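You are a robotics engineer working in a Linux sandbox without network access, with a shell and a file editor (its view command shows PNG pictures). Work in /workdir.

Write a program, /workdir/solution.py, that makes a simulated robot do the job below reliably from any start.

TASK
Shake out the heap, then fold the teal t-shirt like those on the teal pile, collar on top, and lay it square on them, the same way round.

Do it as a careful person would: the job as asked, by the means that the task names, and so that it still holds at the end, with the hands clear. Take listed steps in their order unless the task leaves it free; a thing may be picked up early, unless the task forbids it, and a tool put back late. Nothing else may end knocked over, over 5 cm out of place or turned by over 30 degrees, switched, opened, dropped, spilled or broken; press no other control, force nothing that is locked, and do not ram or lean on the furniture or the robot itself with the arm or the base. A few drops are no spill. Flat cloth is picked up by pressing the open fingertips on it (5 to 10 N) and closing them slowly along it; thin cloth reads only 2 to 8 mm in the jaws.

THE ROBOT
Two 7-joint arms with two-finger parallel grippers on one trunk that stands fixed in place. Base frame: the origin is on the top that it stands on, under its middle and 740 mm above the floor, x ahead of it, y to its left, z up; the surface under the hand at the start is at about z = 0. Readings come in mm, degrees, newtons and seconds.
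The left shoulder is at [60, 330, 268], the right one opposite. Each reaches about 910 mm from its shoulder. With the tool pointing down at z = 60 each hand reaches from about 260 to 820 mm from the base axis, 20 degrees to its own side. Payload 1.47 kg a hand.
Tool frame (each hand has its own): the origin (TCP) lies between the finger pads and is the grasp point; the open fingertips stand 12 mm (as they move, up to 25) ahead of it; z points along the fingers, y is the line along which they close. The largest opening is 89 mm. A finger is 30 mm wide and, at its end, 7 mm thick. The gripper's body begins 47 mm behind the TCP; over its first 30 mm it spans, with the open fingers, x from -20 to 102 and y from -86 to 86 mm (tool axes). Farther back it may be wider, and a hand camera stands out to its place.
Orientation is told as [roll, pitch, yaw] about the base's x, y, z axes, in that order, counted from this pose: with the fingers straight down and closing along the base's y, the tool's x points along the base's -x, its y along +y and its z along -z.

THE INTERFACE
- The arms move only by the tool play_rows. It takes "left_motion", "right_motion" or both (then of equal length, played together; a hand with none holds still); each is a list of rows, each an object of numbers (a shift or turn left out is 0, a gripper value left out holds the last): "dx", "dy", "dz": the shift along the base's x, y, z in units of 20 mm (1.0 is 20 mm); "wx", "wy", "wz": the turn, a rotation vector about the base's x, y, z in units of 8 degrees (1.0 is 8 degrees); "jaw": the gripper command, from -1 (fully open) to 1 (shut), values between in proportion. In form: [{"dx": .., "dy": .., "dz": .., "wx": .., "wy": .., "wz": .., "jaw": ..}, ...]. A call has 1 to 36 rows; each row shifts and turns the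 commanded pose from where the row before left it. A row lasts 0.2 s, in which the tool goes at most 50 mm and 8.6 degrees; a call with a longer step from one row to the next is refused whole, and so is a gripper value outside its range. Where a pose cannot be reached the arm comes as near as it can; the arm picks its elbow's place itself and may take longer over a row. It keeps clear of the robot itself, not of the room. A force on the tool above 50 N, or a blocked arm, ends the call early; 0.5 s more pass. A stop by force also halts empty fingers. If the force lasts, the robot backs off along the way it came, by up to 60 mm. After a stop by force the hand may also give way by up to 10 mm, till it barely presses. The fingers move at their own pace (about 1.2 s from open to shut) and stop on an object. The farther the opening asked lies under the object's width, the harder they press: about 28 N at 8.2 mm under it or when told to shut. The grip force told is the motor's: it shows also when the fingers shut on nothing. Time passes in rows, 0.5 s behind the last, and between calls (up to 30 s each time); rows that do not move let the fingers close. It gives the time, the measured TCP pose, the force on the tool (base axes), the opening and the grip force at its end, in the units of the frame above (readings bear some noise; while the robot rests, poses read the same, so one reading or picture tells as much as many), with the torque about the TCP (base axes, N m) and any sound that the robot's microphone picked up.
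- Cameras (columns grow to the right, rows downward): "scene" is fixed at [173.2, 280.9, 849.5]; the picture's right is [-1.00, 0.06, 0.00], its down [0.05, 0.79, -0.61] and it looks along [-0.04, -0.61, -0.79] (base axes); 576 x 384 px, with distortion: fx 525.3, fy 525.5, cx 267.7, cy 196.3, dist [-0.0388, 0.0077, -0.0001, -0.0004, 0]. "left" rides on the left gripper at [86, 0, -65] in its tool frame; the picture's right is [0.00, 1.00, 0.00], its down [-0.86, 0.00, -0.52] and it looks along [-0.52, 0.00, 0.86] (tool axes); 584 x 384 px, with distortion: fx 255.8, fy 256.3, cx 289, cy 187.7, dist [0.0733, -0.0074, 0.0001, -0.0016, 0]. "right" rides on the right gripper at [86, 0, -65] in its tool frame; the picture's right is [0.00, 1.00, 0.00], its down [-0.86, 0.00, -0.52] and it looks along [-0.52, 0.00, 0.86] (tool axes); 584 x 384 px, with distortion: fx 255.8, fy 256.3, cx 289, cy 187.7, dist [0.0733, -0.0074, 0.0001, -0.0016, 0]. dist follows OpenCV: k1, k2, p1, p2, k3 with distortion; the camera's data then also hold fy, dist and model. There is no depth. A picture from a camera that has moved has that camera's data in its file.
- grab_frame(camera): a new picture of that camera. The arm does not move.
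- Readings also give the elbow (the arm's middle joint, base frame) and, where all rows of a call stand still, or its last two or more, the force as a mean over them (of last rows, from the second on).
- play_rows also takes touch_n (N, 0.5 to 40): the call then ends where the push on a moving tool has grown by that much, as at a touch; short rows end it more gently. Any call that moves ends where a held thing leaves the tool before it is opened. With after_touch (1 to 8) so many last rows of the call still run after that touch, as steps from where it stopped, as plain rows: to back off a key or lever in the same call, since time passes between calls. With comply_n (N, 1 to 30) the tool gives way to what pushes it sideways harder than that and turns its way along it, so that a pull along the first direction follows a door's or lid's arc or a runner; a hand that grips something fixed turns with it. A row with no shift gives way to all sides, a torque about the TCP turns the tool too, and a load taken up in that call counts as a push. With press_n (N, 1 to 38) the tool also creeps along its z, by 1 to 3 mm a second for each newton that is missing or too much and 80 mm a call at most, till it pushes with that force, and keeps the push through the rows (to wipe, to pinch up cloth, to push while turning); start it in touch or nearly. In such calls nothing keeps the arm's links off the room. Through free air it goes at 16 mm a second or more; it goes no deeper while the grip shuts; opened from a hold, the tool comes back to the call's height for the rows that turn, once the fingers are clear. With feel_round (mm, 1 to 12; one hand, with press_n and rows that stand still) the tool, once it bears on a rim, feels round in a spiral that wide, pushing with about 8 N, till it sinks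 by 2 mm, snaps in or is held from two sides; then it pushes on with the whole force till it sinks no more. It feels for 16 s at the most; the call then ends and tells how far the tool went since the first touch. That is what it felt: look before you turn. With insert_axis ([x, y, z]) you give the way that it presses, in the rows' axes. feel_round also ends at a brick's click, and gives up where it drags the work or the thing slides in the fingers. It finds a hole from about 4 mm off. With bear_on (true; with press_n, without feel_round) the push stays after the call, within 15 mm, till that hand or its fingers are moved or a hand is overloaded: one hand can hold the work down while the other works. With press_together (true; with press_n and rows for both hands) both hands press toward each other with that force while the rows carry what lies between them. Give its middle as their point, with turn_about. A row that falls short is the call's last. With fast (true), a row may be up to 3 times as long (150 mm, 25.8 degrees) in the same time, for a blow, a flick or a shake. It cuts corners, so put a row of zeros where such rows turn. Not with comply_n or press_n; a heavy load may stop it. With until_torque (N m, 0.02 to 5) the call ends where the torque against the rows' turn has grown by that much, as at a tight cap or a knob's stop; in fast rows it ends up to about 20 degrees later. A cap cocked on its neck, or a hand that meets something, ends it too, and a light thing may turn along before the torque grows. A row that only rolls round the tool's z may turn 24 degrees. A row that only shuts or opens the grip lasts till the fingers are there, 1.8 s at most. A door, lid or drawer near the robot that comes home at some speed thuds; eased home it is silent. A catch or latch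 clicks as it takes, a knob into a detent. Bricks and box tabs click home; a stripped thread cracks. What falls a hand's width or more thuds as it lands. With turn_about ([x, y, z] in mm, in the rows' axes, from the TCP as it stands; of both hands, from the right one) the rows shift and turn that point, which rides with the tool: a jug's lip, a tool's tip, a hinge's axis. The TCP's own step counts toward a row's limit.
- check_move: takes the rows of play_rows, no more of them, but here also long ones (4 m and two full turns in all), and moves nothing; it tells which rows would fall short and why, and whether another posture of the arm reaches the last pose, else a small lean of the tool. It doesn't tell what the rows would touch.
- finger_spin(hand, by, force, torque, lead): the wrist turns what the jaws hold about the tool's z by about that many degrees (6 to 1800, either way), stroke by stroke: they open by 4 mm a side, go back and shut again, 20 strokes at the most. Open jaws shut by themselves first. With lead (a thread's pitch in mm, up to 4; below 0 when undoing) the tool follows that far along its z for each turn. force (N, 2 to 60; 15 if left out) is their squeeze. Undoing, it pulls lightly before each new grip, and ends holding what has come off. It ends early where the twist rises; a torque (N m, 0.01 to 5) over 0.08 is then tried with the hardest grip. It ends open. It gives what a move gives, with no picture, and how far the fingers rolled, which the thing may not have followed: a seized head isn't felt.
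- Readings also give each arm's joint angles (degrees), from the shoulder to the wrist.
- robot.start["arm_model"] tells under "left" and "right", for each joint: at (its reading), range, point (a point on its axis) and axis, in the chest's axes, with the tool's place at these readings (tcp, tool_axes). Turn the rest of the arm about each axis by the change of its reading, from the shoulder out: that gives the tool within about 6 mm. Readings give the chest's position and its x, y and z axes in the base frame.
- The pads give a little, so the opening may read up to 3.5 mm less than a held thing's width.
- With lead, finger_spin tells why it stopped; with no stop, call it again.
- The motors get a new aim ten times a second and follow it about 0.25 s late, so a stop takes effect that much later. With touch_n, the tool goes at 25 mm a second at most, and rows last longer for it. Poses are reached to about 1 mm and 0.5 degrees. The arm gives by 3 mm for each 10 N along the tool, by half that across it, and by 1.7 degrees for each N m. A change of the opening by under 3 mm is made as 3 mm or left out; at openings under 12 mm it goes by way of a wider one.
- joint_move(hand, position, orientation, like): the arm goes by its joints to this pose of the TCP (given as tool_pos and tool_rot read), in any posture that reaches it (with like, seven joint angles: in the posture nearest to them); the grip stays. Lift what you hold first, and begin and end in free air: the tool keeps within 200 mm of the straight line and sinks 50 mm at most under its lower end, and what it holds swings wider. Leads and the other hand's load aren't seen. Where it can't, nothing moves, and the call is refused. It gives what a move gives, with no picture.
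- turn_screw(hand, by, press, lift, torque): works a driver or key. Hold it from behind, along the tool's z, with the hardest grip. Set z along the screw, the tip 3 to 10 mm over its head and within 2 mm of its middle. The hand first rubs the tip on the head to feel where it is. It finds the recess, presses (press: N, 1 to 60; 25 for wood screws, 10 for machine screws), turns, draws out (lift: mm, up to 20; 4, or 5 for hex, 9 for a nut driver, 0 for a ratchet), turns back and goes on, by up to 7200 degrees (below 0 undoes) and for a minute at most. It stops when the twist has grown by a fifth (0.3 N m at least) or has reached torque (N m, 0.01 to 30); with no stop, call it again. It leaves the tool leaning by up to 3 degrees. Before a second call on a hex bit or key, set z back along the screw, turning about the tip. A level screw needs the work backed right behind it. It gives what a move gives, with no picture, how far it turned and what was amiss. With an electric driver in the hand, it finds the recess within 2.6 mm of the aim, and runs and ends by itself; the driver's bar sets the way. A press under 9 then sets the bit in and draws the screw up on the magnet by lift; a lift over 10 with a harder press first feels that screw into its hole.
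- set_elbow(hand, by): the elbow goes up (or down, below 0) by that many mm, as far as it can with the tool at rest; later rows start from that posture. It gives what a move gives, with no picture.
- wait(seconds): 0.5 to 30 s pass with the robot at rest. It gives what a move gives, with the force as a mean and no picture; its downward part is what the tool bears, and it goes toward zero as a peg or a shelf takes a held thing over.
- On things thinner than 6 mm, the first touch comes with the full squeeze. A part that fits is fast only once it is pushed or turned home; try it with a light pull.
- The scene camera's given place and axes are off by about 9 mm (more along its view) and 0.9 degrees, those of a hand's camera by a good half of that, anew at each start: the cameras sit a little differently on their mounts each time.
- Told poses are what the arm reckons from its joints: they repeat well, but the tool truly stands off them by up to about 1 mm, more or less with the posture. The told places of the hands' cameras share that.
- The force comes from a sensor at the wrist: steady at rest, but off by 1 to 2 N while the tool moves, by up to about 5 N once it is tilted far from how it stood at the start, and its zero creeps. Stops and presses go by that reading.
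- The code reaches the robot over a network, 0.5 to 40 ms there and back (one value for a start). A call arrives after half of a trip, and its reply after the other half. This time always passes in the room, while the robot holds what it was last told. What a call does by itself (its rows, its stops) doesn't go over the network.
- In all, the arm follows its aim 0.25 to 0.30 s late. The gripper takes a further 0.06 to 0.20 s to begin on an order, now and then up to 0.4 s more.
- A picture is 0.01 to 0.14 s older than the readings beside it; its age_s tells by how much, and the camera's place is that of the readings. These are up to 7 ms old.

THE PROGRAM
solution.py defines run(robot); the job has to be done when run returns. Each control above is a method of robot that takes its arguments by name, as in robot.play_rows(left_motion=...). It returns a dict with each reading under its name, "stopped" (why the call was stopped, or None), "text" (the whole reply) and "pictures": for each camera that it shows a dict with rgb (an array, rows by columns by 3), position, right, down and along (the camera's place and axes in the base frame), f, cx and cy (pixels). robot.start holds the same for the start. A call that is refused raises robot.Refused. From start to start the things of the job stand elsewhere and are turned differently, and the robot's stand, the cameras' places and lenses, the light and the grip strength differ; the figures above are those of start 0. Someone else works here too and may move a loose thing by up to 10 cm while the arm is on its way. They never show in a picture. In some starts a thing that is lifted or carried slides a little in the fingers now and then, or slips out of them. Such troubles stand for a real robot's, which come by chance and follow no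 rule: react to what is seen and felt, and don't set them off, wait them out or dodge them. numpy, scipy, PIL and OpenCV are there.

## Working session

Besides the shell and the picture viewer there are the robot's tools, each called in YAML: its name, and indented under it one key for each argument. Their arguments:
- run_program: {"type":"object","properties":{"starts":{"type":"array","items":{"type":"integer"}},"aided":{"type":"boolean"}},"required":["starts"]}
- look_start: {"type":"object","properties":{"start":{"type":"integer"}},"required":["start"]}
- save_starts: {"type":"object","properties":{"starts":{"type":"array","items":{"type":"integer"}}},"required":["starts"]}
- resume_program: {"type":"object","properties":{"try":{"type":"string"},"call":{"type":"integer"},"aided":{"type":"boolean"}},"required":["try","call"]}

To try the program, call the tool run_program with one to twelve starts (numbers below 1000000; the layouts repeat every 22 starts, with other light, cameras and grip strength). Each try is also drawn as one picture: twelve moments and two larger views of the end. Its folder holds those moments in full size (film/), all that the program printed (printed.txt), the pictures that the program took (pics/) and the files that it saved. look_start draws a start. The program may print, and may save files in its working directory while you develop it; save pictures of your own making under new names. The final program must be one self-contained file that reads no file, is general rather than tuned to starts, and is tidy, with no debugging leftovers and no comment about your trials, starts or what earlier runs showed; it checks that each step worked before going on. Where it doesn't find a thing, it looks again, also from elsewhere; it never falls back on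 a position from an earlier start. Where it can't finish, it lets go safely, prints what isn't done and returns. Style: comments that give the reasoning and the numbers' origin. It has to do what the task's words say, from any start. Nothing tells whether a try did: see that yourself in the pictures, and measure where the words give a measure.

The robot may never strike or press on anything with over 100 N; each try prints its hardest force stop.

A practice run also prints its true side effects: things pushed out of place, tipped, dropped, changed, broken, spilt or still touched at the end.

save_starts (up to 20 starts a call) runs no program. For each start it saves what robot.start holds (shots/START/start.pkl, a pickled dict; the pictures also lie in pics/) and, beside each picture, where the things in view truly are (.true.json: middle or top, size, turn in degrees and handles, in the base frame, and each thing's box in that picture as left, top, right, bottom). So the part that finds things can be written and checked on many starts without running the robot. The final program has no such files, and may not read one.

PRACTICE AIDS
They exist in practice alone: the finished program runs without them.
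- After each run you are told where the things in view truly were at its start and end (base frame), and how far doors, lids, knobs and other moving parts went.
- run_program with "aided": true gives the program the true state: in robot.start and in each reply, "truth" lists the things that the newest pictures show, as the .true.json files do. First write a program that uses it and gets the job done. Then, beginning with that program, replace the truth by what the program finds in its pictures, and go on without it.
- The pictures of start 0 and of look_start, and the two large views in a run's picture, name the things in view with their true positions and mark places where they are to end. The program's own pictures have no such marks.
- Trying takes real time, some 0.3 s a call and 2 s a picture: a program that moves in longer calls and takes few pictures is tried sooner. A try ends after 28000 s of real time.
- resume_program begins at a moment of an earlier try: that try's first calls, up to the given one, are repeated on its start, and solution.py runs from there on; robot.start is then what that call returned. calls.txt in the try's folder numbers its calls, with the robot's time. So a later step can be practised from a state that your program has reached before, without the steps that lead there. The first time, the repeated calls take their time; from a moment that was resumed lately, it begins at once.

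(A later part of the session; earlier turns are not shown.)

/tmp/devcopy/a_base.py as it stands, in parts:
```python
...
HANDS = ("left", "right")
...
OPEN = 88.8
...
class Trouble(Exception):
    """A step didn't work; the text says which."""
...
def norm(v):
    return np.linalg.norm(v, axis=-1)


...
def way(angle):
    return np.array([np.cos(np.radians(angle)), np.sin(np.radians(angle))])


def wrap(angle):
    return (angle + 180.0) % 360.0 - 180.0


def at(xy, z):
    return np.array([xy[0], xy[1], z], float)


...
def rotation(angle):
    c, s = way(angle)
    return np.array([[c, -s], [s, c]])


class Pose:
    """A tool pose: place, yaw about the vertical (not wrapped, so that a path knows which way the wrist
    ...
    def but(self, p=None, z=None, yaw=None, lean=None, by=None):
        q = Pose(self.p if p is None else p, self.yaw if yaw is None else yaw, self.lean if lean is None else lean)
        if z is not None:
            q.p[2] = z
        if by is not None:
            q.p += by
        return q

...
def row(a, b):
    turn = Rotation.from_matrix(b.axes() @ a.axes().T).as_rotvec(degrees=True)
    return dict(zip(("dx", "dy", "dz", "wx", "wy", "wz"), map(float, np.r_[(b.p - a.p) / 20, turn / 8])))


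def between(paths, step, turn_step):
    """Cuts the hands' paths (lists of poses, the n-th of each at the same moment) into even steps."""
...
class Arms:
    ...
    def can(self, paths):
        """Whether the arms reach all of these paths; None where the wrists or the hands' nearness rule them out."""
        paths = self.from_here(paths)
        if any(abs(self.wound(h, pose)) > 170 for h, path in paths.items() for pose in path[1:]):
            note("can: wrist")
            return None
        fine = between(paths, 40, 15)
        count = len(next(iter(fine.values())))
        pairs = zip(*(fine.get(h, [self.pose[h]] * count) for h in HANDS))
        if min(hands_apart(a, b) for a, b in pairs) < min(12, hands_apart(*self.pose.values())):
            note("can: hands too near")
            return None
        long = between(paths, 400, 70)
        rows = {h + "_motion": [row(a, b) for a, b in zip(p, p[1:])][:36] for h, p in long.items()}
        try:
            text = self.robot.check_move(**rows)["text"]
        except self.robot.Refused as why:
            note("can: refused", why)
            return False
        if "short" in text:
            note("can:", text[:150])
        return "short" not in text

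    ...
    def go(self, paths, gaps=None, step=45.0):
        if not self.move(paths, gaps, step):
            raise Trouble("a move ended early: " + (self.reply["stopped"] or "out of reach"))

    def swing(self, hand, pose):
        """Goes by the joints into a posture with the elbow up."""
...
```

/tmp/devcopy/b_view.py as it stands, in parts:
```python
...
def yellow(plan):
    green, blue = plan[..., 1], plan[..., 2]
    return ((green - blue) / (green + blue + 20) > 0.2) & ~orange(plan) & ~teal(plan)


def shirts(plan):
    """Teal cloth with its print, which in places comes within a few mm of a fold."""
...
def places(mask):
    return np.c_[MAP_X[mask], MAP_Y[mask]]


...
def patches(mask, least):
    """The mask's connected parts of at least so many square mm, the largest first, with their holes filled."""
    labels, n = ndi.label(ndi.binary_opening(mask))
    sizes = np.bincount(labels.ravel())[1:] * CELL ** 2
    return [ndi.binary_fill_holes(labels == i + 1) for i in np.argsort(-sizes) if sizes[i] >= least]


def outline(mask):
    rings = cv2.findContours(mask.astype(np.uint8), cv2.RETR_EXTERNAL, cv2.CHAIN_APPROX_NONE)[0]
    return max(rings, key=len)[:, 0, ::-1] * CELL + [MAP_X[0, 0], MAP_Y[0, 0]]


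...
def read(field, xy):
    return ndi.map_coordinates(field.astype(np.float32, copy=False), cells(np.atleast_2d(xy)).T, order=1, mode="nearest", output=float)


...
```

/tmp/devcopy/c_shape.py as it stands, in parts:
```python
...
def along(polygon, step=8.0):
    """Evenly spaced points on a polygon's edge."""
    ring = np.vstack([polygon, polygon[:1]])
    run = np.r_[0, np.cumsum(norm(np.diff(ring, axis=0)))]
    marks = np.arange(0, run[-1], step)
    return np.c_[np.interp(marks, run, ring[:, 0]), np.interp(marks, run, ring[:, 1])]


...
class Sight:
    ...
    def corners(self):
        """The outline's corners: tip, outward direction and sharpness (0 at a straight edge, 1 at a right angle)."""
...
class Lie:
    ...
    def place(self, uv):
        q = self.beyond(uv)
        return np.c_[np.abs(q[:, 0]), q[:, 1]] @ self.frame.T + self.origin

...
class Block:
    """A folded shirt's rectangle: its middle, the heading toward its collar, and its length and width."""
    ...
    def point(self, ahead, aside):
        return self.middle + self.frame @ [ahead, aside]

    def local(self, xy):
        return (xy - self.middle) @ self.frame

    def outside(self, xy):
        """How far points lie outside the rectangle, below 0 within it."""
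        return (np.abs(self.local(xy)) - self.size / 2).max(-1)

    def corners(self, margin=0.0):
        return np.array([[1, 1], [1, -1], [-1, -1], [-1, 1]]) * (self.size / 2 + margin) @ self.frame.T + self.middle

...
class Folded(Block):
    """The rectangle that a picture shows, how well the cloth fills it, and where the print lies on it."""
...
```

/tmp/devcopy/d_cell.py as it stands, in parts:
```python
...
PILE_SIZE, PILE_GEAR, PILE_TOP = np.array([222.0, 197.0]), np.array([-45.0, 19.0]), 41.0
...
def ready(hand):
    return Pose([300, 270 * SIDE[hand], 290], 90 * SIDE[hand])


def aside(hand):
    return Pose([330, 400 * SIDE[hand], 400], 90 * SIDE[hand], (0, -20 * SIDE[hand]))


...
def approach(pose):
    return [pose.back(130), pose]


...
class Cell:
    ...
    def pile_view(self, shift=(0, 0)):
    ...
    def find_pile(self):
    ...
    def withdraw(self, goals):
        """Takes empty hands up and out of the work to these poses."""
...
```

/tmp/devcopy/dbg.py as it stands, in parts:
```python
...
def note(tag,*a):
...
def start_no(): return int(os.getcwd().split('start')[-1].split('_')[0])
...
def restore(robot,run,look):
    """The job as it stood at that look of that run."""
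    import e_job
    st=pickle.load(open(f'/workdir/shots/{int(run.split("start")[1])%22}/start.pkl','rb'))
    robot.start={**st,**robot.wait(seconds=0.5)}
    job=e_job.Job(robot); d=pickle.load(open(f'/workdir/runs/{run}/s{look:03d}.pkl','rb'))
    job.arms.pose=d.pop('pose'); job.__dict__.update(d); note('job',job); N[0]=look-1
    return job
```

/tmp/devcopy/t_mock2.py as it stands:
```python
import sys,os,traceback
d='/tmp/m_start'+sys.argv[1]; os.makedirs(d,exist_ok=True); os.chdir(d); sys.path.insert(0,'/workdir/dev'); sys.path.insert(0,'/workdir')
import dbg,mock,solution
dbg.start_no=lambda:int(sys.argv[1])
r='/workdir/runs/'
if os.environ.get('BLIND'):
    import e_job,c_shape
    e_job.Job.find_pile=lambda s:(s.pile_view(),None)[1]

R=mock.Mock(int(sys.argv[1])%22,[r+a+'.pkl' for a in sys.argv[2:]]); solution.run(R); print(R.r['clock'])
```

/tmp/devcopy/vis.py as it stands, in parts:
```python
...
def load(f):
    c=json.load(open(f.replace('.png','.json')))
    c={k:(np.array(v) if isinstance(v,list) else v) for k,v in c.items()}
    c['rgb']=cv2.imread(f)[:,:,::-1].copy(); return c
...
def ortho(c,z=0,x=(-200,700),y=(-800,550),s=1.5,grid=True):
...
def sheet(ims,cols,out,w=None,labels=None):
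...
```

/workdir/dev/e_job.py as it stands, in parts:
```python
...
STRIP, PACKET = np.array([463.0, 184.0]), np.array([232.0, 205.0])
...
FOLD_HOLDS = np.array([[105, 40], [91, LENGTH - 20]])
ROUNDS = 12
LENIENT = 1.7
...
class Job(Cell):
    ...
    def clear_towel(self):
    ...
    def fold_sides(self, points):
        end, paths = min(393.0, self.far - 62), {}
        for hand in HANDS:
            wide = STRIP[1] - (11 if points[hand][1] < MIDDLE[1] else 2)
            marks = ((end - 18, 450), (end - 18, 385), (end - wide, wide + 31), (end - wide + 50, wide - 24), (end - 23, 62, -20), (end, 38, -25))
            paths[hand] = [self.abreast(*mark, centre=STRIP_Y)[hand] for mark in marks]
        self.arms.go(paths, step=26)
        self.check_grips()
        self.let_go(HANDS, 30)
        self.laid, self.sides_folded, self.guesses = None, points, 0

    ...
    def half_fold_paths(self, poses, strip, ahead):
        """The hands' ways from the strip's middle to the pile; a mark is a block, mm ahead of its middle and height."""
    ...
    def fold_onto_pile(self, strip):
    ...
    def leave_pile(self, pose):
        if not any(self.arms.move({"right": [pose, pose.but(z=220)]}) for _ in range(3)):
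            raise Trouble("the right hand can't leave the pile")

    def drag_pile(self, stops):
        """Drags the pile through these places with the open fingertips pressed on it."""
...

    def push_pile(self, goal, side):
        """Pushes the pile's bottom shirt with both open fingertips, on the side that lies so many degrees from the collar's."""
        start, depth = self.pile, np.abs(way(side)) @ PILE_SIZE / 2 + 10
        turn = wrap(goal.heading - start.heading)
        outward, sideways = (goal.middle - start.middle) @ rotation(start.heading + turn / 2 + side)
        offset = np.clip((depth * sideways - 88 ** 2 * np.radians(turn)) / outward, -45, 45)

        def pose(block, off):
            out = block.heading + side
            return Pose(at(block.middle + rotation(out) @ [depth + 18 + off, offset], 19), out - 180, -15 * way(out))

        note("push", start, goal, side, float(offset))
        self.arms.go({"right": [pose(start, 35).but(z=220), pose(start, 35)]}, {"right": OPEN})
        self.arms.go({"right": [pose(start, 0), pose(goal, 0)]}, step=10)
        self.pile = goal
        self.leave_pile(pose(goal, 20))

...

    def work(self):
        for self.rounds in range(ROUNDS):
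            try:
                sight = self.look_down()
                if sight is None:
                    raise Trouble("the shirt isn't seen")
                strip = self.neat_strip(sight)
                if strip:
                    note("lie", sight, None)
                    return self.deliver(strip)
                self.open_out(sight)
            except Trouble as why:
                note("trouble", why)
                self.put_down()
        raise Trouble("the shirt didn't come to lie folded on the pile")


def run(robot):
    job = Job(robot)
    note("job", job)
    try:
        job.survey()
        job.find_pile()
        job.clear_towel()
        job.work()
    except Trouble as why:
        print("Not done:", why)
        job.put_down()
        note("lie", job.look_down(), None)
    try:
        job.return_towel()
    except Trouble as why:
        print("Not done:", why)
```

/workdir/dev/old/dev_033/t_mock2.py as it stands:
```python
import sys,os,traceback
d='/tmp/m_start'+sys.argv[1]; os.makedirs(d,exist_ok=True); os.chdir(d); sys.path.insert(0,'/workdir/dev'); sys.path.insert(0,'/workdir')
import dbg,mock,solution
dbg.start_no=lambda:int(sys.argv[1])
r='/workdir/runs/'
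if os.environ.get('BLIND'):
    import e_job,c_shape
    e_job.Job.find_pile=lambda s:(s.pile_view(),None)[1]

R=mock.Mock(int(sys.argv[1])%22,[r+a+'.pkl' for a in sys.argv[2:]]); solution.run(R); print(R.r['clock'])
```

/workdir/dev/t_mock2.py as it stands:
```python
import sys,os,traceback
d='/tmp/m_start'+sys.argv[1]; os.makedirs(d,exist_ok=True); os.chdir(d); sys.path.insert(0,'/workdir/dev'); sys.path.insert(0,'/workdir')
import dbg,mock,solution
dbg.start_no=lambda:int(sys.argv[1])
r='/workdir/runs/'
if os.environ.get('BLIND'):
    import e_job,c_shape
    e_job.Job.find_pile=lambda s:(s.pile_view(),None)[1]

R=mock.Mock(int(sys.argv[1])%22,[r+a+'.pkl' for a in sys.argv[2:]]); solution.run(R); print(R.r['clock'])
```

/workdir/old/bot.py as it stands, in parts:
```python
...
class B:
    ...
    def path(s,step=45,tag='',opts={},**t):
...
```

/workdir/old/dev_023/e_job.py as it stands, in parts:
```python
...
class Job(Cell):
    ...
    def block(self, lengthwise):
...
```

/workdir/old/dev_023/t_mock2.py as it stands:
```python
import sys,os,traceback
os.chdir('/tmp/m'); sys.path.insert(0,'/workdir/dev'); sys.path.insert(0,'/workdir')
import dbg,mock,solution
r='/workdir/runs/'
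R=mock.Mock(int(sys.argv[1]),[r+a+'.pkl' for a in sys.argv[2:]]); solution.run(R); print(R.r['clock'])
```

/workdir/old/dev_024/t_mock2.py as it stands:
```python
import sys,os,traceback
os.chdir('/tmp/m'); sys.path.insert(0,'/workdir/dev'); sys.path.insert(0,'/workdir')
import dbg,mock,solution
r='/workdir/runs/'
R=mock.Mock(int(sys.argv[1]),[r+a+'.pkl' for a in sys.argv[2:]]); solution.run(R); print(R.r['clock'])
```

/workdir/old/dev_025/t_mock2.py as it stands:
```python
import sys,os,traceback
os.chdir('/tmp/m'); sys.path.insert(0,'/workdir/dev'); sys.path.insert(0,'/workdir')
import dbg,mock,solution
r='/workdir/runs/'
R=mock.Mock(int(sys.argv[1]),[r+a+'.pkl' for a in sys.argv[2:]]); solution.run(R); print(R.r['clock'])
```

```bash
cd /workdir/dev; python - <<'E'
s=open('e_job.py').read()
old=s[s.index("    def push_pile"):s.index("    def work(self)")]
new='''    def push_pile(self, stops, side, offset):
        """Pushes the pile's bottom shirt with both open fingertips, on the side that lies so many degrees from the collar's."""
        depth = np.abs(way(side)) @ PILE_SIZE / 2 + 19

        def pose(block, off=0.0):
            out = block.heading + side
            return Pose(at(block.middle + rotation(out) @ [depth + off, offset], 20), out - 360, -20 * way(out))

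        note("push", self.pile, stops[-1], side, float(offset))
        self.arms.go({"right": [pose(self.pile, 40).but(z=220), pose(self.pile, 40)]}, {"right": OPEN})
        self.arms.go({"right": [pose(block) for block in [self.pile] + stops]}, step=10)
        self.pile = stops[-1]
        self.leave_pile(pose(self.pile, 20))

    def strip_x(self):
        home = self.pile_home
        return float(np.clip(home.middle[0] + TURN_RADIUS * (1 - way(home.heading)[1]), 292, self.far - 147))

    def way_home(self, stage):
        """The pile's way from the stage: a right turn round the column, and from its end on to the pile's own place."""
        home, run = self.pile_home, max(self.pile_home.heading, 0)
        hub = home.middle + TURN_RADIUS * way(home.heading + 90)
        shift = (stage.middle[0] - TURN_RADIUS - hub[0]) * way(run) / way(run)[0]
        shift[1] = min(shift[1], stage.middle[1] - hub[1])
        last = run if shift[0] > 25 else home.heading
        return [Block(hub + shift - TURN_RADIUS * way(h + 90), h, PILE_SIZE) for h in np.linspace(90, last, 7)]

    def fetch_pile(self, strip):
        self.withdraw({"left": aside("left")})
        self.find_pile()
        self.pile_home = self.pile
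        stage = Block(strip.point(-(strip.size[0] + PILE_SIZE[0]) / 2 - 12, 0), strip.heading, PILE_SIZE)
        stops = self.way_home(stage)[::-1]
        for _ in range(4):
            self.drag_pile(stops + [stage])
            self.find_pile()
            stops = []
            if norm(self.pile.middle - stage.middle) < 8 and abs(self.pile.heading - stage.heading) < 3.5:
                return

    def on_pile(self):
        """The outline that the shirt and the pile under it share."""
        plan = self.pile_view().plan(PILE_TOP + 8)
        note("scene", self.robot)
        found = [m for m in patches(shirts(plan), 20000) if norm(places(m).mean(0) - self.pile.middle) < 120]
        if not found:
            raise Trouble("the pile isn't seen")
        stack = Folded(found[0], places(yellow(plan) & found[0]), self.pile.heading)
        note("stack", stack, self.pile, self.pile.outside(outline(found[0])).max())
        return stack

    def deliver(self, strip):
        self.sides_folded = None
        self.fetch_pile(strip)
        self.fold_onto_pile(strip)
        stack = self.on_pile()
        shift, turn = stack.local(self.pile.middle), self.pile.heading - stack.heading
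        self.push_pile(self.way_home(self.pile), 0, -45)
        for _ in range(3):
            stack = self.on_pile()
            self.pile = Block(stack.point(*shift), stack.heading + turn, PILE_SIZE)
            turn_left = wrap(self.pile_home.heading - self.pile.heading)
            outward, sideways = (self.pile_home.middle - self.pile.middle) @ rotation(self.pile.heading + turn_left / 2)
            note("home", self.pile, self.pile_home)
            if outward > -15:
                break
            self.push_pile([self.pile_home], 0, np.clip((111 * sideways - 88 ** 2 * np.radians(turn_left)) / outward, -45, 45))

'''
s=s.replace(old,new)
s=s.replace("ROUNDS = 12","TURN_RADIUS = 100.0\nROUNDS = 12")
s=s.replace("end, paths = min(393.0, self.far - 62), {}","end, paths = self.strip_x() + 85, {}")
s=s.replace("        job.find_pile()\n        job.clear_towel()","        job.find_pile()\n        job.pile_home = job.pile\n        job.clear_towel()")
open('e_job.py','w').write(s)
s=open('dbg.py').read()
s=s.replace("job.__dict__.update(d);","job.__dict__.update(d); job.pile_home=d.get('pile_home',job.pile);")
open('dbg.py','w').write(s)
E
cat > ../solution.py <<'E'
import sys; sys.path.insert(0,'/workdir/dev'); import dbg
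from e_job import *
import e_job
def run(robot):
    k=dbg.start_no()
    look,rounds={21:(16,1),15:(20,2),8:(20,2),5:(18,1)}[k]
    job=dbg.restore(robot,f'025_start{k}',look)
    if rounds==1: e_job.STRIP_Y=0.01
    e_job.ROUNDS=rounds; e_job.LENIENT=3
    try: job.work()
    except Trouble as why: print(why)
E
python - <<'E'
import sys,pickle; sys.path.insert(0,'/workdir/dev')
from e_job import *
np.set_printoptions(suppress=True,precision=0)
P=pickle.load(open('/workdir/dev/piles.pkl','rb'))
j=Job.__new__(Job)
for k,(p,h,far,wall) in P.items():
    j.far=far; j.pile_home=Block(p,h,PILE_SIZE); st=Block([j.strip_x(),-254],90,PILE_SIZE)
    w=j.way_home(st); ss=[st]+w+[j.pile_home]
    fine=[Block(a.middle+s*(b.middle-a.middle),a.heading+s*(b.heading-a.heading),PILE_SIZE) for a,b in zip(ss,ss[1:]) for s in np.linspace(0,1,8)]
    pts=np.vstack([along(b.corners(),3) for b in fine])
    print(k,st,w[0],w[-1],j.pile_home,'col',int(norm(pts-[60,-330]).min()-63),'far',int(far-pts[:,0].max()),'wall',int(pts[:,1].min()-wall))
E
```

```text
0 <[ 292. -254.] 90.0 [222. 197.]> <[ 292. -414.] 90.0 [222. 197.]> <[ 202. -514.] 6.0 [222. 197.]> <[  84. -526.] 6.0 [222. 197.]> col 35 far 70 wall 54
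1 <[ 342. -254.] 90.0 [222. 197.]> <[ 342. -437.] 90.0 [222. 197.]> <[ 233. -537.] -5.0 [222. 197.]> <[ 247. -537.] -5.0 [222. 197.]> col 59 far 20 wall 31
2 <[ 292. -254.] 90.0 [222. 197.]> <[ 292. -424.] 90.0 [222. 197.]> <[ 195. -524.] 2.0 [222. 197.]> <[  90. -528.] 2.0 [222. 197.]> col 37 far 20 wall 94
3 <[ 292. -254.] 90.0 [222. 197.]> <[ 292. -447.] 90.0 [222. 197.]> <[ 233. -538.] 24.0 [222. 197.]> <[ 172. -565.] 24.0 [222. 197.]> col 70 far 120 wall 145
4 <[ 319. -254.] 90.0 [222. 197.]> <[ 319. -476.] 90.0 [222. 197.]> <[ 174. -565.] -27.0 [222. 197.]> <[ 174. -565.] -27.0 [222. 197.]> col 51 far 93 wall 142
5 <[ 339. -254.] 90.0 [222. 197.]> <[ 339. -329.] 90.0 [222. 197.]> <[ 280. -420.] 24.0 [222. 197.]> <[ 280. -420.] 24.0 [222. 197.]> col 28 far 73 wall 90
6 <[ 292. -254.] 90.0 [222. 197.]> <[ 292. -451.] 90.0 [222. 197.]> <[ 209. -550.] 10.0 [222. 197.]> <[  90. -571.] 10.0 [222. 197.]> col 70 far 20 wall 58
7 <[ 375. -254.] 90.0 [222. 197.]> <[ 375. -264.] 90.0 [222. 197.]> <[ 284. -364.] 5.0 [222. 197.]> <[ 284. -364.] 5.0 [222. 197.]> col 46 far 36 wall 154
8 <[ 292. -254.] 90.0 [222. 197.]> <[ 292. -425.] 90.0 [222. 197.]> <[ 197. -524.] 3.0 [222. 197.]> <[ 149. -527.] 3.0 [222. 197.]> col 39 far 70 wall 44
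9 <[ 380. -254.] 90.0 [222. 197.]> <[ 380. -407.] 90.0 [222. 197.]> <[ 266. -506.] -8.0 [222. 197.]> <[ 266. -506.] -8.0 [222. 197.]> col 63 far 32 wall 112
10 <[ 292. -254.] 90.0 [222. 197.]> <[ 292. -458.] 90.0 [222. 197.]> <[ 192. -558.] 0.0 [222. 197.]> <[ 109. -548.] -26.0 [222. 197.]> col 18 far 20 wall 60
11 <[ 392. -254.] 90.0 [222. 197.]> <[ 392. -412.] 90.0 [222. 197.]> <[ 263. -508.] -17.0 [222. 197.]> <[ 266. -508.] -17.0 [222. 197.]> col 72 far 21 wall 107
12 <[ 298. -254.] 90.0 [222. 197.]> <[ 298. -470.] 90.0 [222. 197.]> <[ 214. -569.] 9.0 [222. 197.]> <[ 214. -569.] 9.0 [222. 197.]> col 76 far 113 wall 148
13 <[ 292. -254.] 90.0 [222. 197.]> <[ 292. -371.] 90.0 [222. 197.]> <[ 245. -456.] 32.0 [222. 197.]> <[ 101. -546.] 32.0 [222. 197.]> col 43 far 20 wall 57
14 <[ 355. -254.] 90.0 [222. 197.]> <[ 355. -402.] 90.0 [222. 197.]> <[ 243. -501.] -7.0 [222. 197.]> <[ 243. -501.] -7.0 [222. 197.]> col 41 far 57 wall 117
15 <[ 340. -254.] 90.0 [222. 197.]> <[ 340. -398.] 90.0 [222. 197.]> <[ 235. -498.] -3.0 [222. 197.]> <[ 235. -498.] -3.0 [222. 197.]> col 31 far 71 wall 120
16 <[ 292. -254.] 90.0 [222. 197.]> <[ 292. -428.] 90.0 [222. 197.]> <[ 201. -528.] 5.0 [222. 197.]> <[ 131. -534.] 5.0 [222. 197.]> col 47 far 20 wall 90
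17 <[ 321. -254.] 90.0 [222. 197.]> <[ 321. -483.] 90.0 [222. 197.]> <[ 179. -574.] -25.0 [222. 197.]> <[ 179. -574.] -25.0 [222. 197.]> col 60 far 92 wall 135
18 <[ 388. -254.] 90.0 [222. 197.]> <[ 388. -455.] 90.0 [222. 197.]> <[ 238. -542.] -30.0 [222. 197.]> <[ 238. -542.] -30.0 [222. 197.]> col 86 far 25 wall 62
19 <[ 292. -254.] 90.0 [222. 197.]> <[ 292. -440.] 90.0 [222. 197.]> <[ 201. -539.] 5.0 [222. 197.]> <[  67. -551.] 5.0 [222. 197.]> col 59 far 20 wall 79
20 <[ 392. -254.] 90.0 [222. 197.]> <[ 392. -319.] 90.0 [222. 197.]> <[ 287. -419.] -3.0 [222. 197.]> <[ 294. -419.] -3.0 [222. 197.]> col 57 far 20 wall 99
21 <[ 351. -254.] 90.0 [222. 197.]> <[ 351. -371.] 90.0 [222. 197.]> <[ 287. -464.] 21.0 [222. 197.]> <[ 287. -464.] 21.0 [222. 197.]> col 58 far 61 wall 48
```

```bash
cd /workdir/dev; BLIND=1 python t_mock2.py 21 025_start21/v016 025_start21/v016 025_start21/v016 033_start21/v019; grep '^#' /tmp/m_start21/log.txt | cut -c1-200
```

```text
the shirt didn't come to lie folded on the pile
70.8
# block <[307.  -7.] 88.9 [467. 181.]> fill 0.96 out 13 gear [93.7 27. ] [18 21 92 41 44 82]
# lie area 80 print 3032.0
# hold half
# pinch {'left': <[237.  10.  31.] 179 [-0.  0.]>, 'right': <[378.   7.  34.] -181 [-12.   0.]>}
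# stack <[ 328. -369.] 85.9 [223. 226.]> fill 0.96 out 22 gear [37.7 35.7] <[ 300. -363.] 88.9 [222. 197.]> 68.15
# push <[ 300. -363.] 88.9 [222. 197.]> <[ 234. -485.] 20.0 [222. 197.]> 0 -45.0
# trouble the pile isn't seen
```

resume_program:
  try: "025_start21"
  call: 89
  aided: true

```text
start 21: the program ran to its end; ended at 232 s after 33 calls; force stops 0; side effects: bed towel was pushed out of place; picture: runs/035_start21/film.png
truly, at the start (base frame, mm): teal t-shirt middle [202.0, -41.0, 36.0], its own corners (two of the hem, then the upper outer ends) [[277.0, -45.0, 2.0], [190.0, -62.0, 20.0], [186.0, 60.0, 1.0], [256.0, -118.0, 1.0]], the middle of its top edge [109.0, 7.0, 3.0], 17% lying open; towel middle [437.0, 72.0, 27.0], its own corners [[377.0, 72.0, 1.0], [439.0, 2.0, 19.0], [374.0, 50.0, 50.0], [443.0, 195.0, 1.0]], 22% lying open; folded teal t-shirt middle [287.0, -464.0, 31.0], turned -69.0 degrees; folded teal t-shirt middle [295.0, -453.0, 10.0], turned -72.0 degrees; winder leaflet middle [635.0, -143.0, 133.0], turned -90.0 degrees; box leaflet middle [635.0, 307.0, 133.0], turned -90.0 degrees
truly, at the end (base frame, mm): teal t-shirt middle [310.0, -265.0, 43.0], its own corners (two of the hem, then the upper outer ends) [[236.0, -242.0, 5.0], [336.0, -233.0, 2.0], [268.0, -214.0, 40.0], [348.0, -264.0, 52.0]], the middle of its top edge [308.0, -158.0, 2.0], 23% lying open; folded teal t-shirt middle [302.0, -374.0, 31.0], turned -1.0 degrees; folded teal t-shirt middle [300.0, -366.0, 10.0], turned -4.0 degrees; winder leaflet middle [635.0, -143.0, 133.0], turned -90.0 degrees
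the right arm can't get clear
```

```bash
cd /workdir/dev; cut -c1-220 ../runs/035_start21/log.txt | tail -75
```

```text
     l <[330. 400. 400.] 90 [ -0. -20.]> F [-0.1, -0.1, 0.0] gap 88.7 0.0 [-30, -30, 0, 117, 17, 103, -118]
     r <[ 301. -270.  290.] -90 [0. 0.]> F [0.2, 0.2, 0.0] gap 30.1 0.1 [16, -47, -1, 145, -1, 82, -75]
[12|181.3|c6] play 26 {}
     l <[330. 400. 400.] 90 [ -0. -20.]> F [-0.2, -0.1, 0.2] gap 88.7 0.0 [-30, -30, 0, 117, 17, 103, -118]
     r <[ 287. -426.  381.] -270 [  0. -31.]> F [-0.5, -1.1, 0.9] gap 88.7 0.3 [-56, -66, 31, 138, 5, 84, 53]
look 17 c7 [[256, -245, 2], [349, -223, 2], [264, 151, 14], [348, 93, 1]] neck [297.0, 226.0, 2.0] 0.47
# pile <[ 288. -465.] 19.0 [221. 198.]> fill 0.99 out 5 gear [-44.1  18.3] 0.92
[16|186.2|c8] play 20 {}
     l <[330. 400. 400.] 90 [ -0. -20.]> F [-0.2, 0.0, -0.1] gap 88.7 0.1 [-30, -30, 0, 117, 17, 103, -118]
     r <[ 334. -487.   56.] -161 [0. 0.]> F [-0.3, 0.0, 0.1] gap 88.7 0.0 [-25, -9, -5, 160, -1, 29, -48]
[19|188.3|c9] play 8 {'press_n': 11}
     l <[330. 400. 400.] 90 [ -0. -20.]> F [-0.1, -0.1, 0.0] gap 88.7 0.1 [-30, -30, 0, 117, 17, 103, -118]
     r <[ 334. -487.   49.] -161 [ 0. -0.]> F [-2.7, 0.8, 10.8] gap 89.3 0.6 [-25, -8, -5, 160, -1, 27, -48]
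[33|194.3|c10] play 27 {}
     l <[330. 400. 400.] 90 [ -0. -20.]> F [-0.1, -0.4, -0.1] gap 88.7 0.1 [-30, -30, 0, 117, 17, 103, -118]
     r <[ 338. -329.   49.] -91 [ 0. -0.]> F [-1.0, -5.0, 10.2] gap 89.3 1.2 [0, -15, 0, 168, 0, 27, -89]
[37|195.7|c11] play 4 {}
     l <[330. 400. 400.] 90 [ -0. -20.]> F [-0.2, -0.3, -0.2] gap 88.7 0.0 [-30, -30, 0, 117, 17, 103, -118]
     r <[ 336. -327.  215.] -91 [-0. -0.]> F [0.3, 0.2, 0.0] gap 88.7 0.0 [-1, -39, 1, 153, 1, 66, -89]
[39|197.3|c12] play 5 {}
     l <[330. 400. 400.] 90 [ -0. -20.]> F [0.0, -0.3, -0.2] gap 88.7 0.0 [-30, -30, 0, 117, 17, 103, -118]
     r <[ 302. -402.  376.] -90 [ 0. 30.]> F [0.3, 0.9, -1.1] gap 88.7 0.1 [0, -37, -28, 124, 12, 100, -109]
look 18 c13 [[256, -229, 1], [348, -221, 2], [264, 151, 14], [348, 93, 1]] neck [297.0, 226.0, 2.0] 0.46
# pile <[ 304. -348.] 90.0 [247. 197.]> fill 0.96 out 2 gear [-54.9  20.6] 0.89
[43|199.9|c14] play 9 {}
     l <[330. 400. 400.] 90 [ -0. -20.]> F [-0.2, -0.2, -0.2] gap 88.7 0.1 [-30, -30, 0, 117, 17, 103, -118]
     r <[ 338. -312.   53.] -90 [-0. -0.]> F [-0.4, 0.0, 3.3] gap 89.3 0.4 [1, -16, 3, 167, 1, 28, -87]
[47|202.1|c15] play 8 {'press_n': 11}
     l <[330. 400. 400.] 90 [ -0. -20.]> F [-0.3, -0.2, 0.0] gap 88.7 0.1 [-30, -30, 0, 117, 17, 103, -118]
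     r <[ 338. -312.   49.] -90 [-0. -0.]> F [-2.4, 2.0, 11.2] gap 89.6 1.1 [1, -14, 3, 167, 1, 28, -87]
[53|203.1|c16] play 2 {}
     l <[330. 400. 400.] 90 [ -0. -20.]> F [-0.2, -0.1, 0.0] gap 88.7 0.1 [-30, -30, 0, 117, 17, 103, -118]
     r <[ 339. -327.   49.] -90 [ 0. -0.]> F [-0.2, 3.3, 10.4] gap 89.6 0.8 [0, -14, 1, 167, 1, 27, -89]
[57|204.5|c17] play 4 {}
     l <[330. 400. 400.] 90 [ -0. -20.]> F [-0.1, -0.2, -0.1] gap 88.7 0.1 [-30, -30, 0, 117, 17, 103, -118]
     r <[ 336. -328.  216.] -90 [ 0. -0.]> F [0.4, 0.1, 0.2] gap 88.7 0.1 [1, -39, 0, 153, 0, 66, -89]
[59|206.1|c18] play 5 {}
     l <[330. 400. 400.] 90 [ -0. -20.]> F [-0.1, -0.4, -0.1] gap 88.7 0.0 [-30, -30, 0, 117, 17, 103, -118]
     r <[ 301. -403.  376.] -90 [ 0. 31.]> F [0.5, 1.4, -0.6] gap 88.7 0.1 [0, -37, -28, 124, 12, 101, -110]
look 19 c19 [[253, -241, 2], [348, -222, 2], [264, 151, 14], [348, 93, 1]] neck [297.0, 226.0, 2.0] 0.47
# pile <[ 303. -364.] 86.0 [241. 198.]> fill 0.93 out 5 gear [-54.1  17.1] 0.91
[62|208.4|c21] play 7 {}
     l <[300. 270. 289.] 90 [-0. -0.]> F [0.0, -0.5, -0.3] gap 88.7 0.1 [-24, -54, 25, 144, 20, 87, -100]
     r <[ 299. -270.  286.] -90 [ 0. -0.]> F [0.4, -0.1, 0.4] gap 88.7 0.0 [2, -48, 9, 146, 6, 82, -83]
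[64|210.0|c22] swing [ 14. -47.   0. 145.   0.  82. -76.]
     l <[300. 270. 290.] 90 [-0. -0.]> F [-0.2, -0.6, -0.2] gap 88.7 0.0 [14, -47, 0, 145, 0, 82, -77]
     r <[ 299. -270.  286.] -90 [ 0. -0.]> F [0.0, -0.1, 0.2] gap 88.7 0.1 [2, -48, 9, 146, 6, 82, -83]
# can: left hand would fall short: row 8 (row 8: the arm would meet the other arm; short by 12.0 mm and 3.0 degrees; another posture of the arm reaches the l
# can: wrist
# hold half
# pinch {'left': <[236.  10.  31.] 179 [-0.  0.]>, 'right': <[377.   8.  35.] -181 [-22.   0.]>}
[75|213.8|c25] play 15 {}
     l <[236.   9.  31.] 180 [-0.  0.]> F [-0.2, -0.8, 0.5] gap 50.0 0.0 [-43, -18, 109, 148, 35, 31, 36]
     r <[377.   8.  32.] -181 [-22.   0.]> F [-0.3, 0.2, 2.6] gap 50.0 0.1 [7, 34, 37, 113, -6, 56, 46]
[121|220.0|c26] play 4 {'press_n': 5}
     l <[237.   9.  30.] 180 [0. 0.]> F [0.0, 0.2, 3.8] gap 6.8 18.7 [-44, -18, 110, 148, 35, 30, 35]
     r <[378.   7.  34.] -180 [-22.   0.]> F [-0.8, -0.4, 5.4] gap 5.9 13.6 [7, 33, 37, 114, -6, 55, 46]
[197|226.2|c27] play 24 {}
     l <[ 233. -327.  107.] 176 [ 2. -9.]> F [-0.2, -0.4, -0.3] gap 5.9 16.2 [-99, -41, 172, 81, 7, 48, 67]
     r <[ 374. -352.  104.] -184 [-22.   1.]> F [-0.6, 0.5, 0.3] gap 5.2 28.0 [26, -1, -30, 138, 0, 65, 0]
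  !!  ['left hand out of reach, approached as far as the arm can: row 18 (row 18: the arm would meet the other arm; short by 12.0 mm and 3.0 degrees)']
# trouble a move ended early: out of reach
[211|227.9|c28] play 1 {}
     l <[ 233. -327.  107.] 176 [ 2. -9.]> F [-0.3, -0.4, -0.2] gap 48.4 0.0 [-99, -41, 172, 81, 7, 48, 67]
     r <[ 374. -352.  104.] -184 [-22.   1.]> F [-0.4, 0.2, 0.6] gap 48.4 0.1 [26, -1, -30, 138, 0, 65, 0]
# can: left hand would fall short: row 2 (row 2: the arm would meet the other arm; short by 6.0 mm and 0.0 degrees; another posture of the arm reaches the la
[214|229.2|c31] play 17 {}
     l <[ 211. -320.  143.] 175 [  2. -10.]> F [-2.1, -1.2, -0.2] gap 85.7 0.0 [-91, -37, 164, 84, 13, 51, 65]
     r <[ 403. -356.  137.] -184 [-22.   1.]> F [-0.5, -0.1, 0.4] gap 75.6 0.0 [26, 1, -30, 130, 0, 71, 0]
  !!  ['stopped in row 4 (left hand): the arm was blocked (arm near the other arm); the commanded pose is now the measured one']
# refused right <[ 300. -270.  290.] -90 [0. 0.]> it found no way there; nothing moved
[216|232.1|c33] play 13 {}
     l <[ 216. -318.  142.] 176 [  2. -10.]> F [0.0, -0.1, -0.4] gap 88.4 0.0 [-91, -37, 163, 84, 13, 51, 65]
     r <[ 322. -289.  258.] -110 [-5.  0.]> F [0.1, 0.0, 0.1] gap 88.4 0.2 [37, -42, -22, 144, -13, 80, -47]
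  !!  ['right hand out of reach, approached as far as the arm can: row 11 (row 11: the arm would meet the other arm; short by 12.0 mm and 6.0 degrees)']
```

View /workdir/runs/035_start21/film.png

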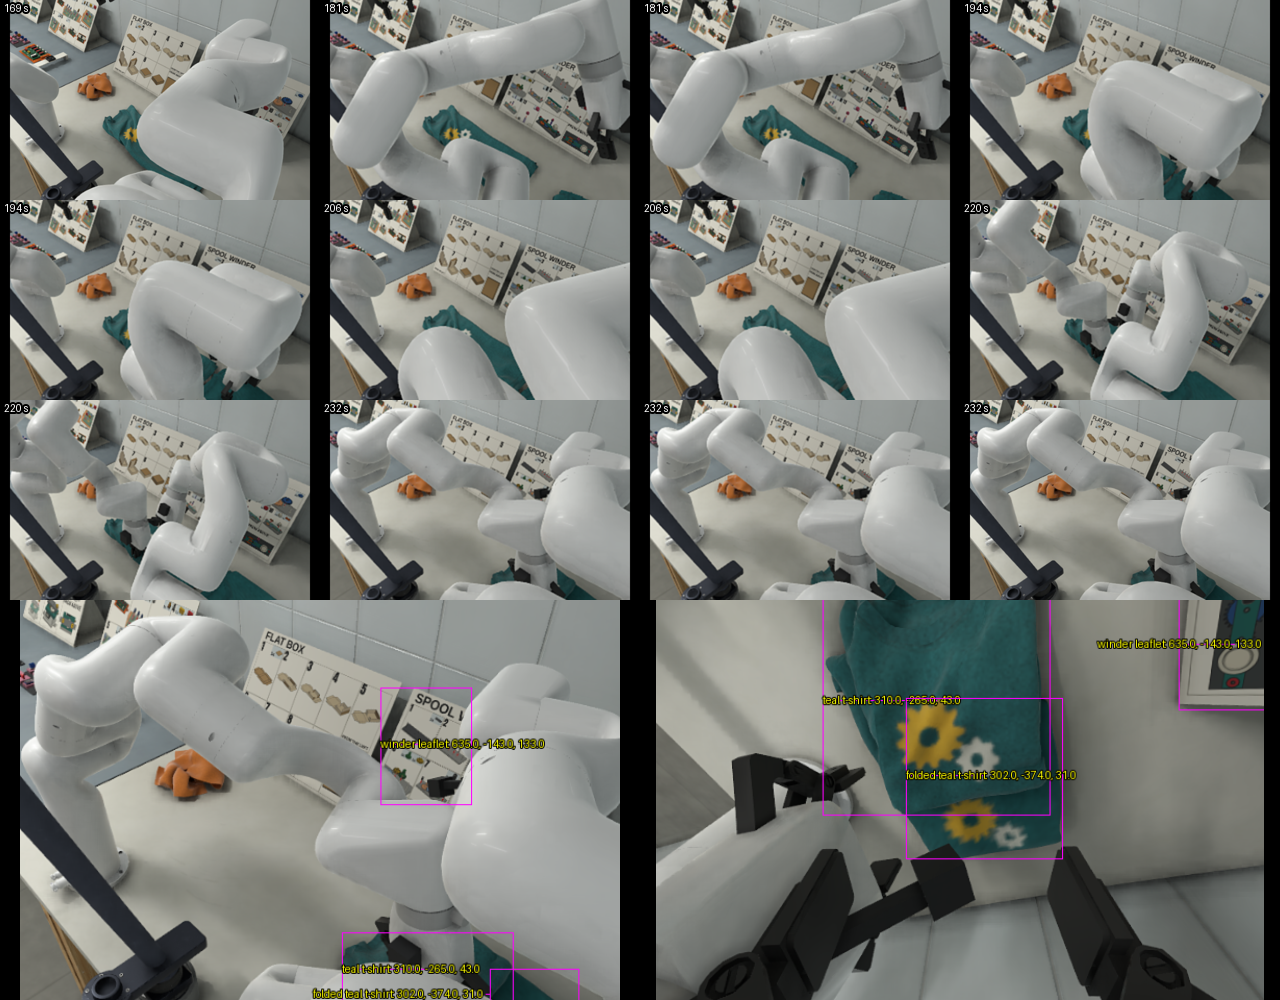

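```bash
cd /workdir/dev; python - <<'E'
s=open('a_base.py').read()
s=s.replace('''        long = between(paths, 400, 70)
        rows = {h + "_motion": [row(a, b) for a, b in zip(p, p[1:])][:36] for h, p in long.items()}
''','''        for scale in (1.5, 2, 3, 5):
            if len(next(iter(fine.values()))) > 37:
                fine = between(paths, 40 * scale, 15 * scale)
        rows = {h + "_motion": [row(a, b) for a, b in zip(p, p[1:])][:36] for h, p in fine.items()}
''')
open('a_base.py','w').write(s)
E
cat > ../solution.py <<'E'
import sys; sys.path.insert(0,'/workdir/dev'); import dbg,time
from e_job import *
import e_job
def run(robot):
    job=Job(robot); note('job',job); arms=job.arms
    arms.swing('right',ready('right')); arms.swing('left',ready('left'))
    for far,x in ((439,292),(539,392)):
      job.far=far
      for yc in (100,140,180):
        strip=Block([x,yc],90,STRIP); job.pile=Block([x,yc-354],90,PILE_SIZE); ahead=14
        for rt,ly,ry in ((12,0,0),(22,0,0),(12,12,0),(12,0,15),(12,12,15),(12,22,0)):
              poses={'left':Pose(at(strip.point(ahead,72),31),180),'right':Pose(at(strip.point(ahead,-72),31),-180,(-rt,0))}
              after=job.half_fold_paths(poses,strip,ahead)
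              for i,s in enumerate((0,0,.5,1,1,1)):
                  after['left'][i].lean[1]=min(after['left'][i].lean[1],-ly*s); after['right'][i].lean[1]+=ry*s
              note('try',far,yc,rt,ly,ry); t=time.time()
              v=arms.can({h:approach(poses[h])+after[h] for h in HANDS})
              print(far,yc,rt,ly,ry,v,after['left'][-1],round(time.time()-t,1))
E
python - <<'E'
import sys,pickle; sys.path.insert(0,'/workdir/dev')
import vis,numpy as np
ims=[];lab=[]
for k in (0,2,3,5,9):
    st=pickle.load(open(f'/workdir/shots/{k}/start.pkl','rb'))
for k,v in ((0,11),(13,11),(12,11),(21,11),(15,11),(16,11)):
    c,t,m=pickle.load(open(f'/workdir/runs/025_start{k}/v{v:03d}.pkl','rb'))
    ims.append(vis.ortho(c,0,(-100,700),(0,900),2,True)); lab.append(str(k))
vis.sheet(ims,3,'/workdir/pics/a.png',labels=lab)
E
```

```text
(no output)
```

run_program:
  starts: [15]
  aided: true

```text
start 15: the program ran to its end; ended at 9 s after 33 calls; force stops 0; side effects: none; picture: runs/036_start15/film.png
truly, at the start (base frame, mm): teal t-shirt middle [220.0, -152.0, 35.0], its own corners (two of the hem, then the upper outer ends) [[245.0, -213.0, 1.0], [197.0, -162.0, 1.0], [230.0, -45.0, 1.0], [259.0, -128.0, 1.0]], the middle of its top edge [241.0, -137.0, 77.0], 17% lying open; towel middle [437.0, -28.0, 27.0], its own corners [[377.0, -28.0, 1.0], [439.0, -98.0, 19.0], [374.0, -50.0, 50.0], [443.0, 95.0, 1.0]], 22% lying open; folded teal t-shirt middle [235.0, -498.0, 31.0], turned -93.0 degrees; folded teal t-shirt middle [244.0, -498.0, 10.0], turned -96.0 degrees; winder leaflet middle [635.0, -243.0, 133.0], turned -90.0 degrees; box leaflet middle [635.0, 207.0, 133.0], turned -90.0 degrees
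truly, at the end (base frame, mm): teal t-shirt middle [220.0, -152.0, 35.0], its own corners (two of the hem, then the upper outer ends) [[245.0, -213.0, 1.0], [197.0, -162.0, 1.0], [230.0, -45.0, 1.0], [259.0, -128.0, 1.0]], the middle of its top edge [241.0, -137.0, 77.0], 17% lying open; folded teal t-shirt middle [235.0, -498.0, 31.0], turned -93.0 degrees; folded teal t-shirt middle [244.0, -498.0, 10.0], turned -96.0 degrees; towel middle [437.0, -28.0, 27.0], its own corners [[377.0, -28.0, 1.0], [439.0, -98.0, 19.0], [374.0, -50.0, 50.0], [443.0, 95.0, 1.0]], 22% lying open; winder leaflet middle [635.0, -243.0, 133.0], turned -90.0 degrees; box leaflet middle [635.0, 207.0, 133.0], turned -90.0 degrees
439 100 12 0 0 True <[ 219. -344.   81.] 180 [  3. -12.]> 1.0
439 100 22 0 0 True <[ 219. -344.   81.] 180 [  3. -12.]> 1.1
439 100 12 12 0 True <[ 219. -344.   81.] 180 [  3. -12.]> 1.1
439 100 12 0 15 True <[ 219. -344.   81.] 180 [  3. -12.]> 1.0
439 100 12 12 15 True <[ 219. -344.   81.] 180 [  3. -12.]> 1.0
439 100 12 22 0 True <[ 219. -344.   81.] 180 [  3. -22.]> 1.1
439 140 12 0 0 True <[ 220. -307.   81.] 180 [ 1. -4.]> 0.9
439 140 22 0 0 True <[ 220. -307.   81.] 180 [ 1. -4.]> 0.6
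439 140 12 12 0 True <[ 220. -307.   81.] 180 [  1. -12.]> 0.6
439 140 12 0 15 True <[ 220. -307.   81.] 180 [ 1. -4.]> 0.7
439 140 12 12 15 True <[ 220. -307.   81.] 180 [  1. -12.]> 0.7
439 140 12 22 0 True <[ 220. -307.   81.] 180 [  1. -22.]> 0.5
439 180 12 0 0 True <[ 220. -268.   81.] 180 [0. 0.]> 0.8
439 180 22 0 0 True <[ 220. -268.   81.] 180 [0. 0.]> 0.6
439 180 12 12 0 True <[ 220. -268.   81.] 180 [  0. -12.]> 0.9
439 180 12 0 15 True <[ 220. -268.   81.] 180 [0. 0.]> 0.9
439 180 12 12 15 True <[ 220. -268.   81.] 180 [  0. -12.]> 0.6
439 180 12 22 0 True <[ 220. -268.   81.] 180 [  0. -22.]> 0.6
539 100 12 0 0 True <[ 318. -342.   81.] 180 [  7. -18.]> 0.3
539 100 22 0 0 True <[ 318. -342.   81.] 180 [  7. -18.]> 0.2
539 100 12 12 0 True <[ 318. -342.   81.] 180 [  7. -18.]> 0.2
539 100 12 0 15 True <[ 318. -342.   81.] 180 [  7. -18.]> 0.2
539 100 12 12 15 True <[ 318. -342.   81.] 180 [  7. -18.]> 0.4
539 100 12 22 0 True <[ 318. -342.   81.] 180 [  7. -22.]> 0.2
539 140 12 0 0 True <[ 319. -305.   81.] 180 [  4. -10.]> 0.3
539 140 22 0 0 False <[ 319. -305.   81.] 180 [  4. -10.]> 0.7
539 140 12 12 0 True <[ 319. -305.   81.] 180 [  4. -12.]> 0.2
539 140 12 0 15 True <[ 319. -305.   81.] 180 [  4. -10.]> 0.2
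539 140 12 12 15 True <[ 319. -305.   81.] 180 [  4. -12.]> 0.4
539 140 12 22 0 True <[ 319. -305.   81.] 180 [  4. -22.]> 0.5
539 180 12 0 0 None <[ 320. -267.   81.] 180 [ 1. -2.]> 0.0
539 180 22 0 0 False <[ 320. -267.   81.] 180 [ 1. -2.]> 1.5
539 180 12 12 0 None <[ 320. -267.   81.] 180 [  1. -12.]> 0.0
539 180 12 0 15 None <[ 320. -267.   81.] 180 [ 1. -2.]> 0.0
539 180 12 12 15 None <[ 320. -267.   81.] 180 [  1. -12.]> 0.0
539 180 12 22 0 None <[ 320. -267.   81.] 180 [  1. -22.]> 0.0
```

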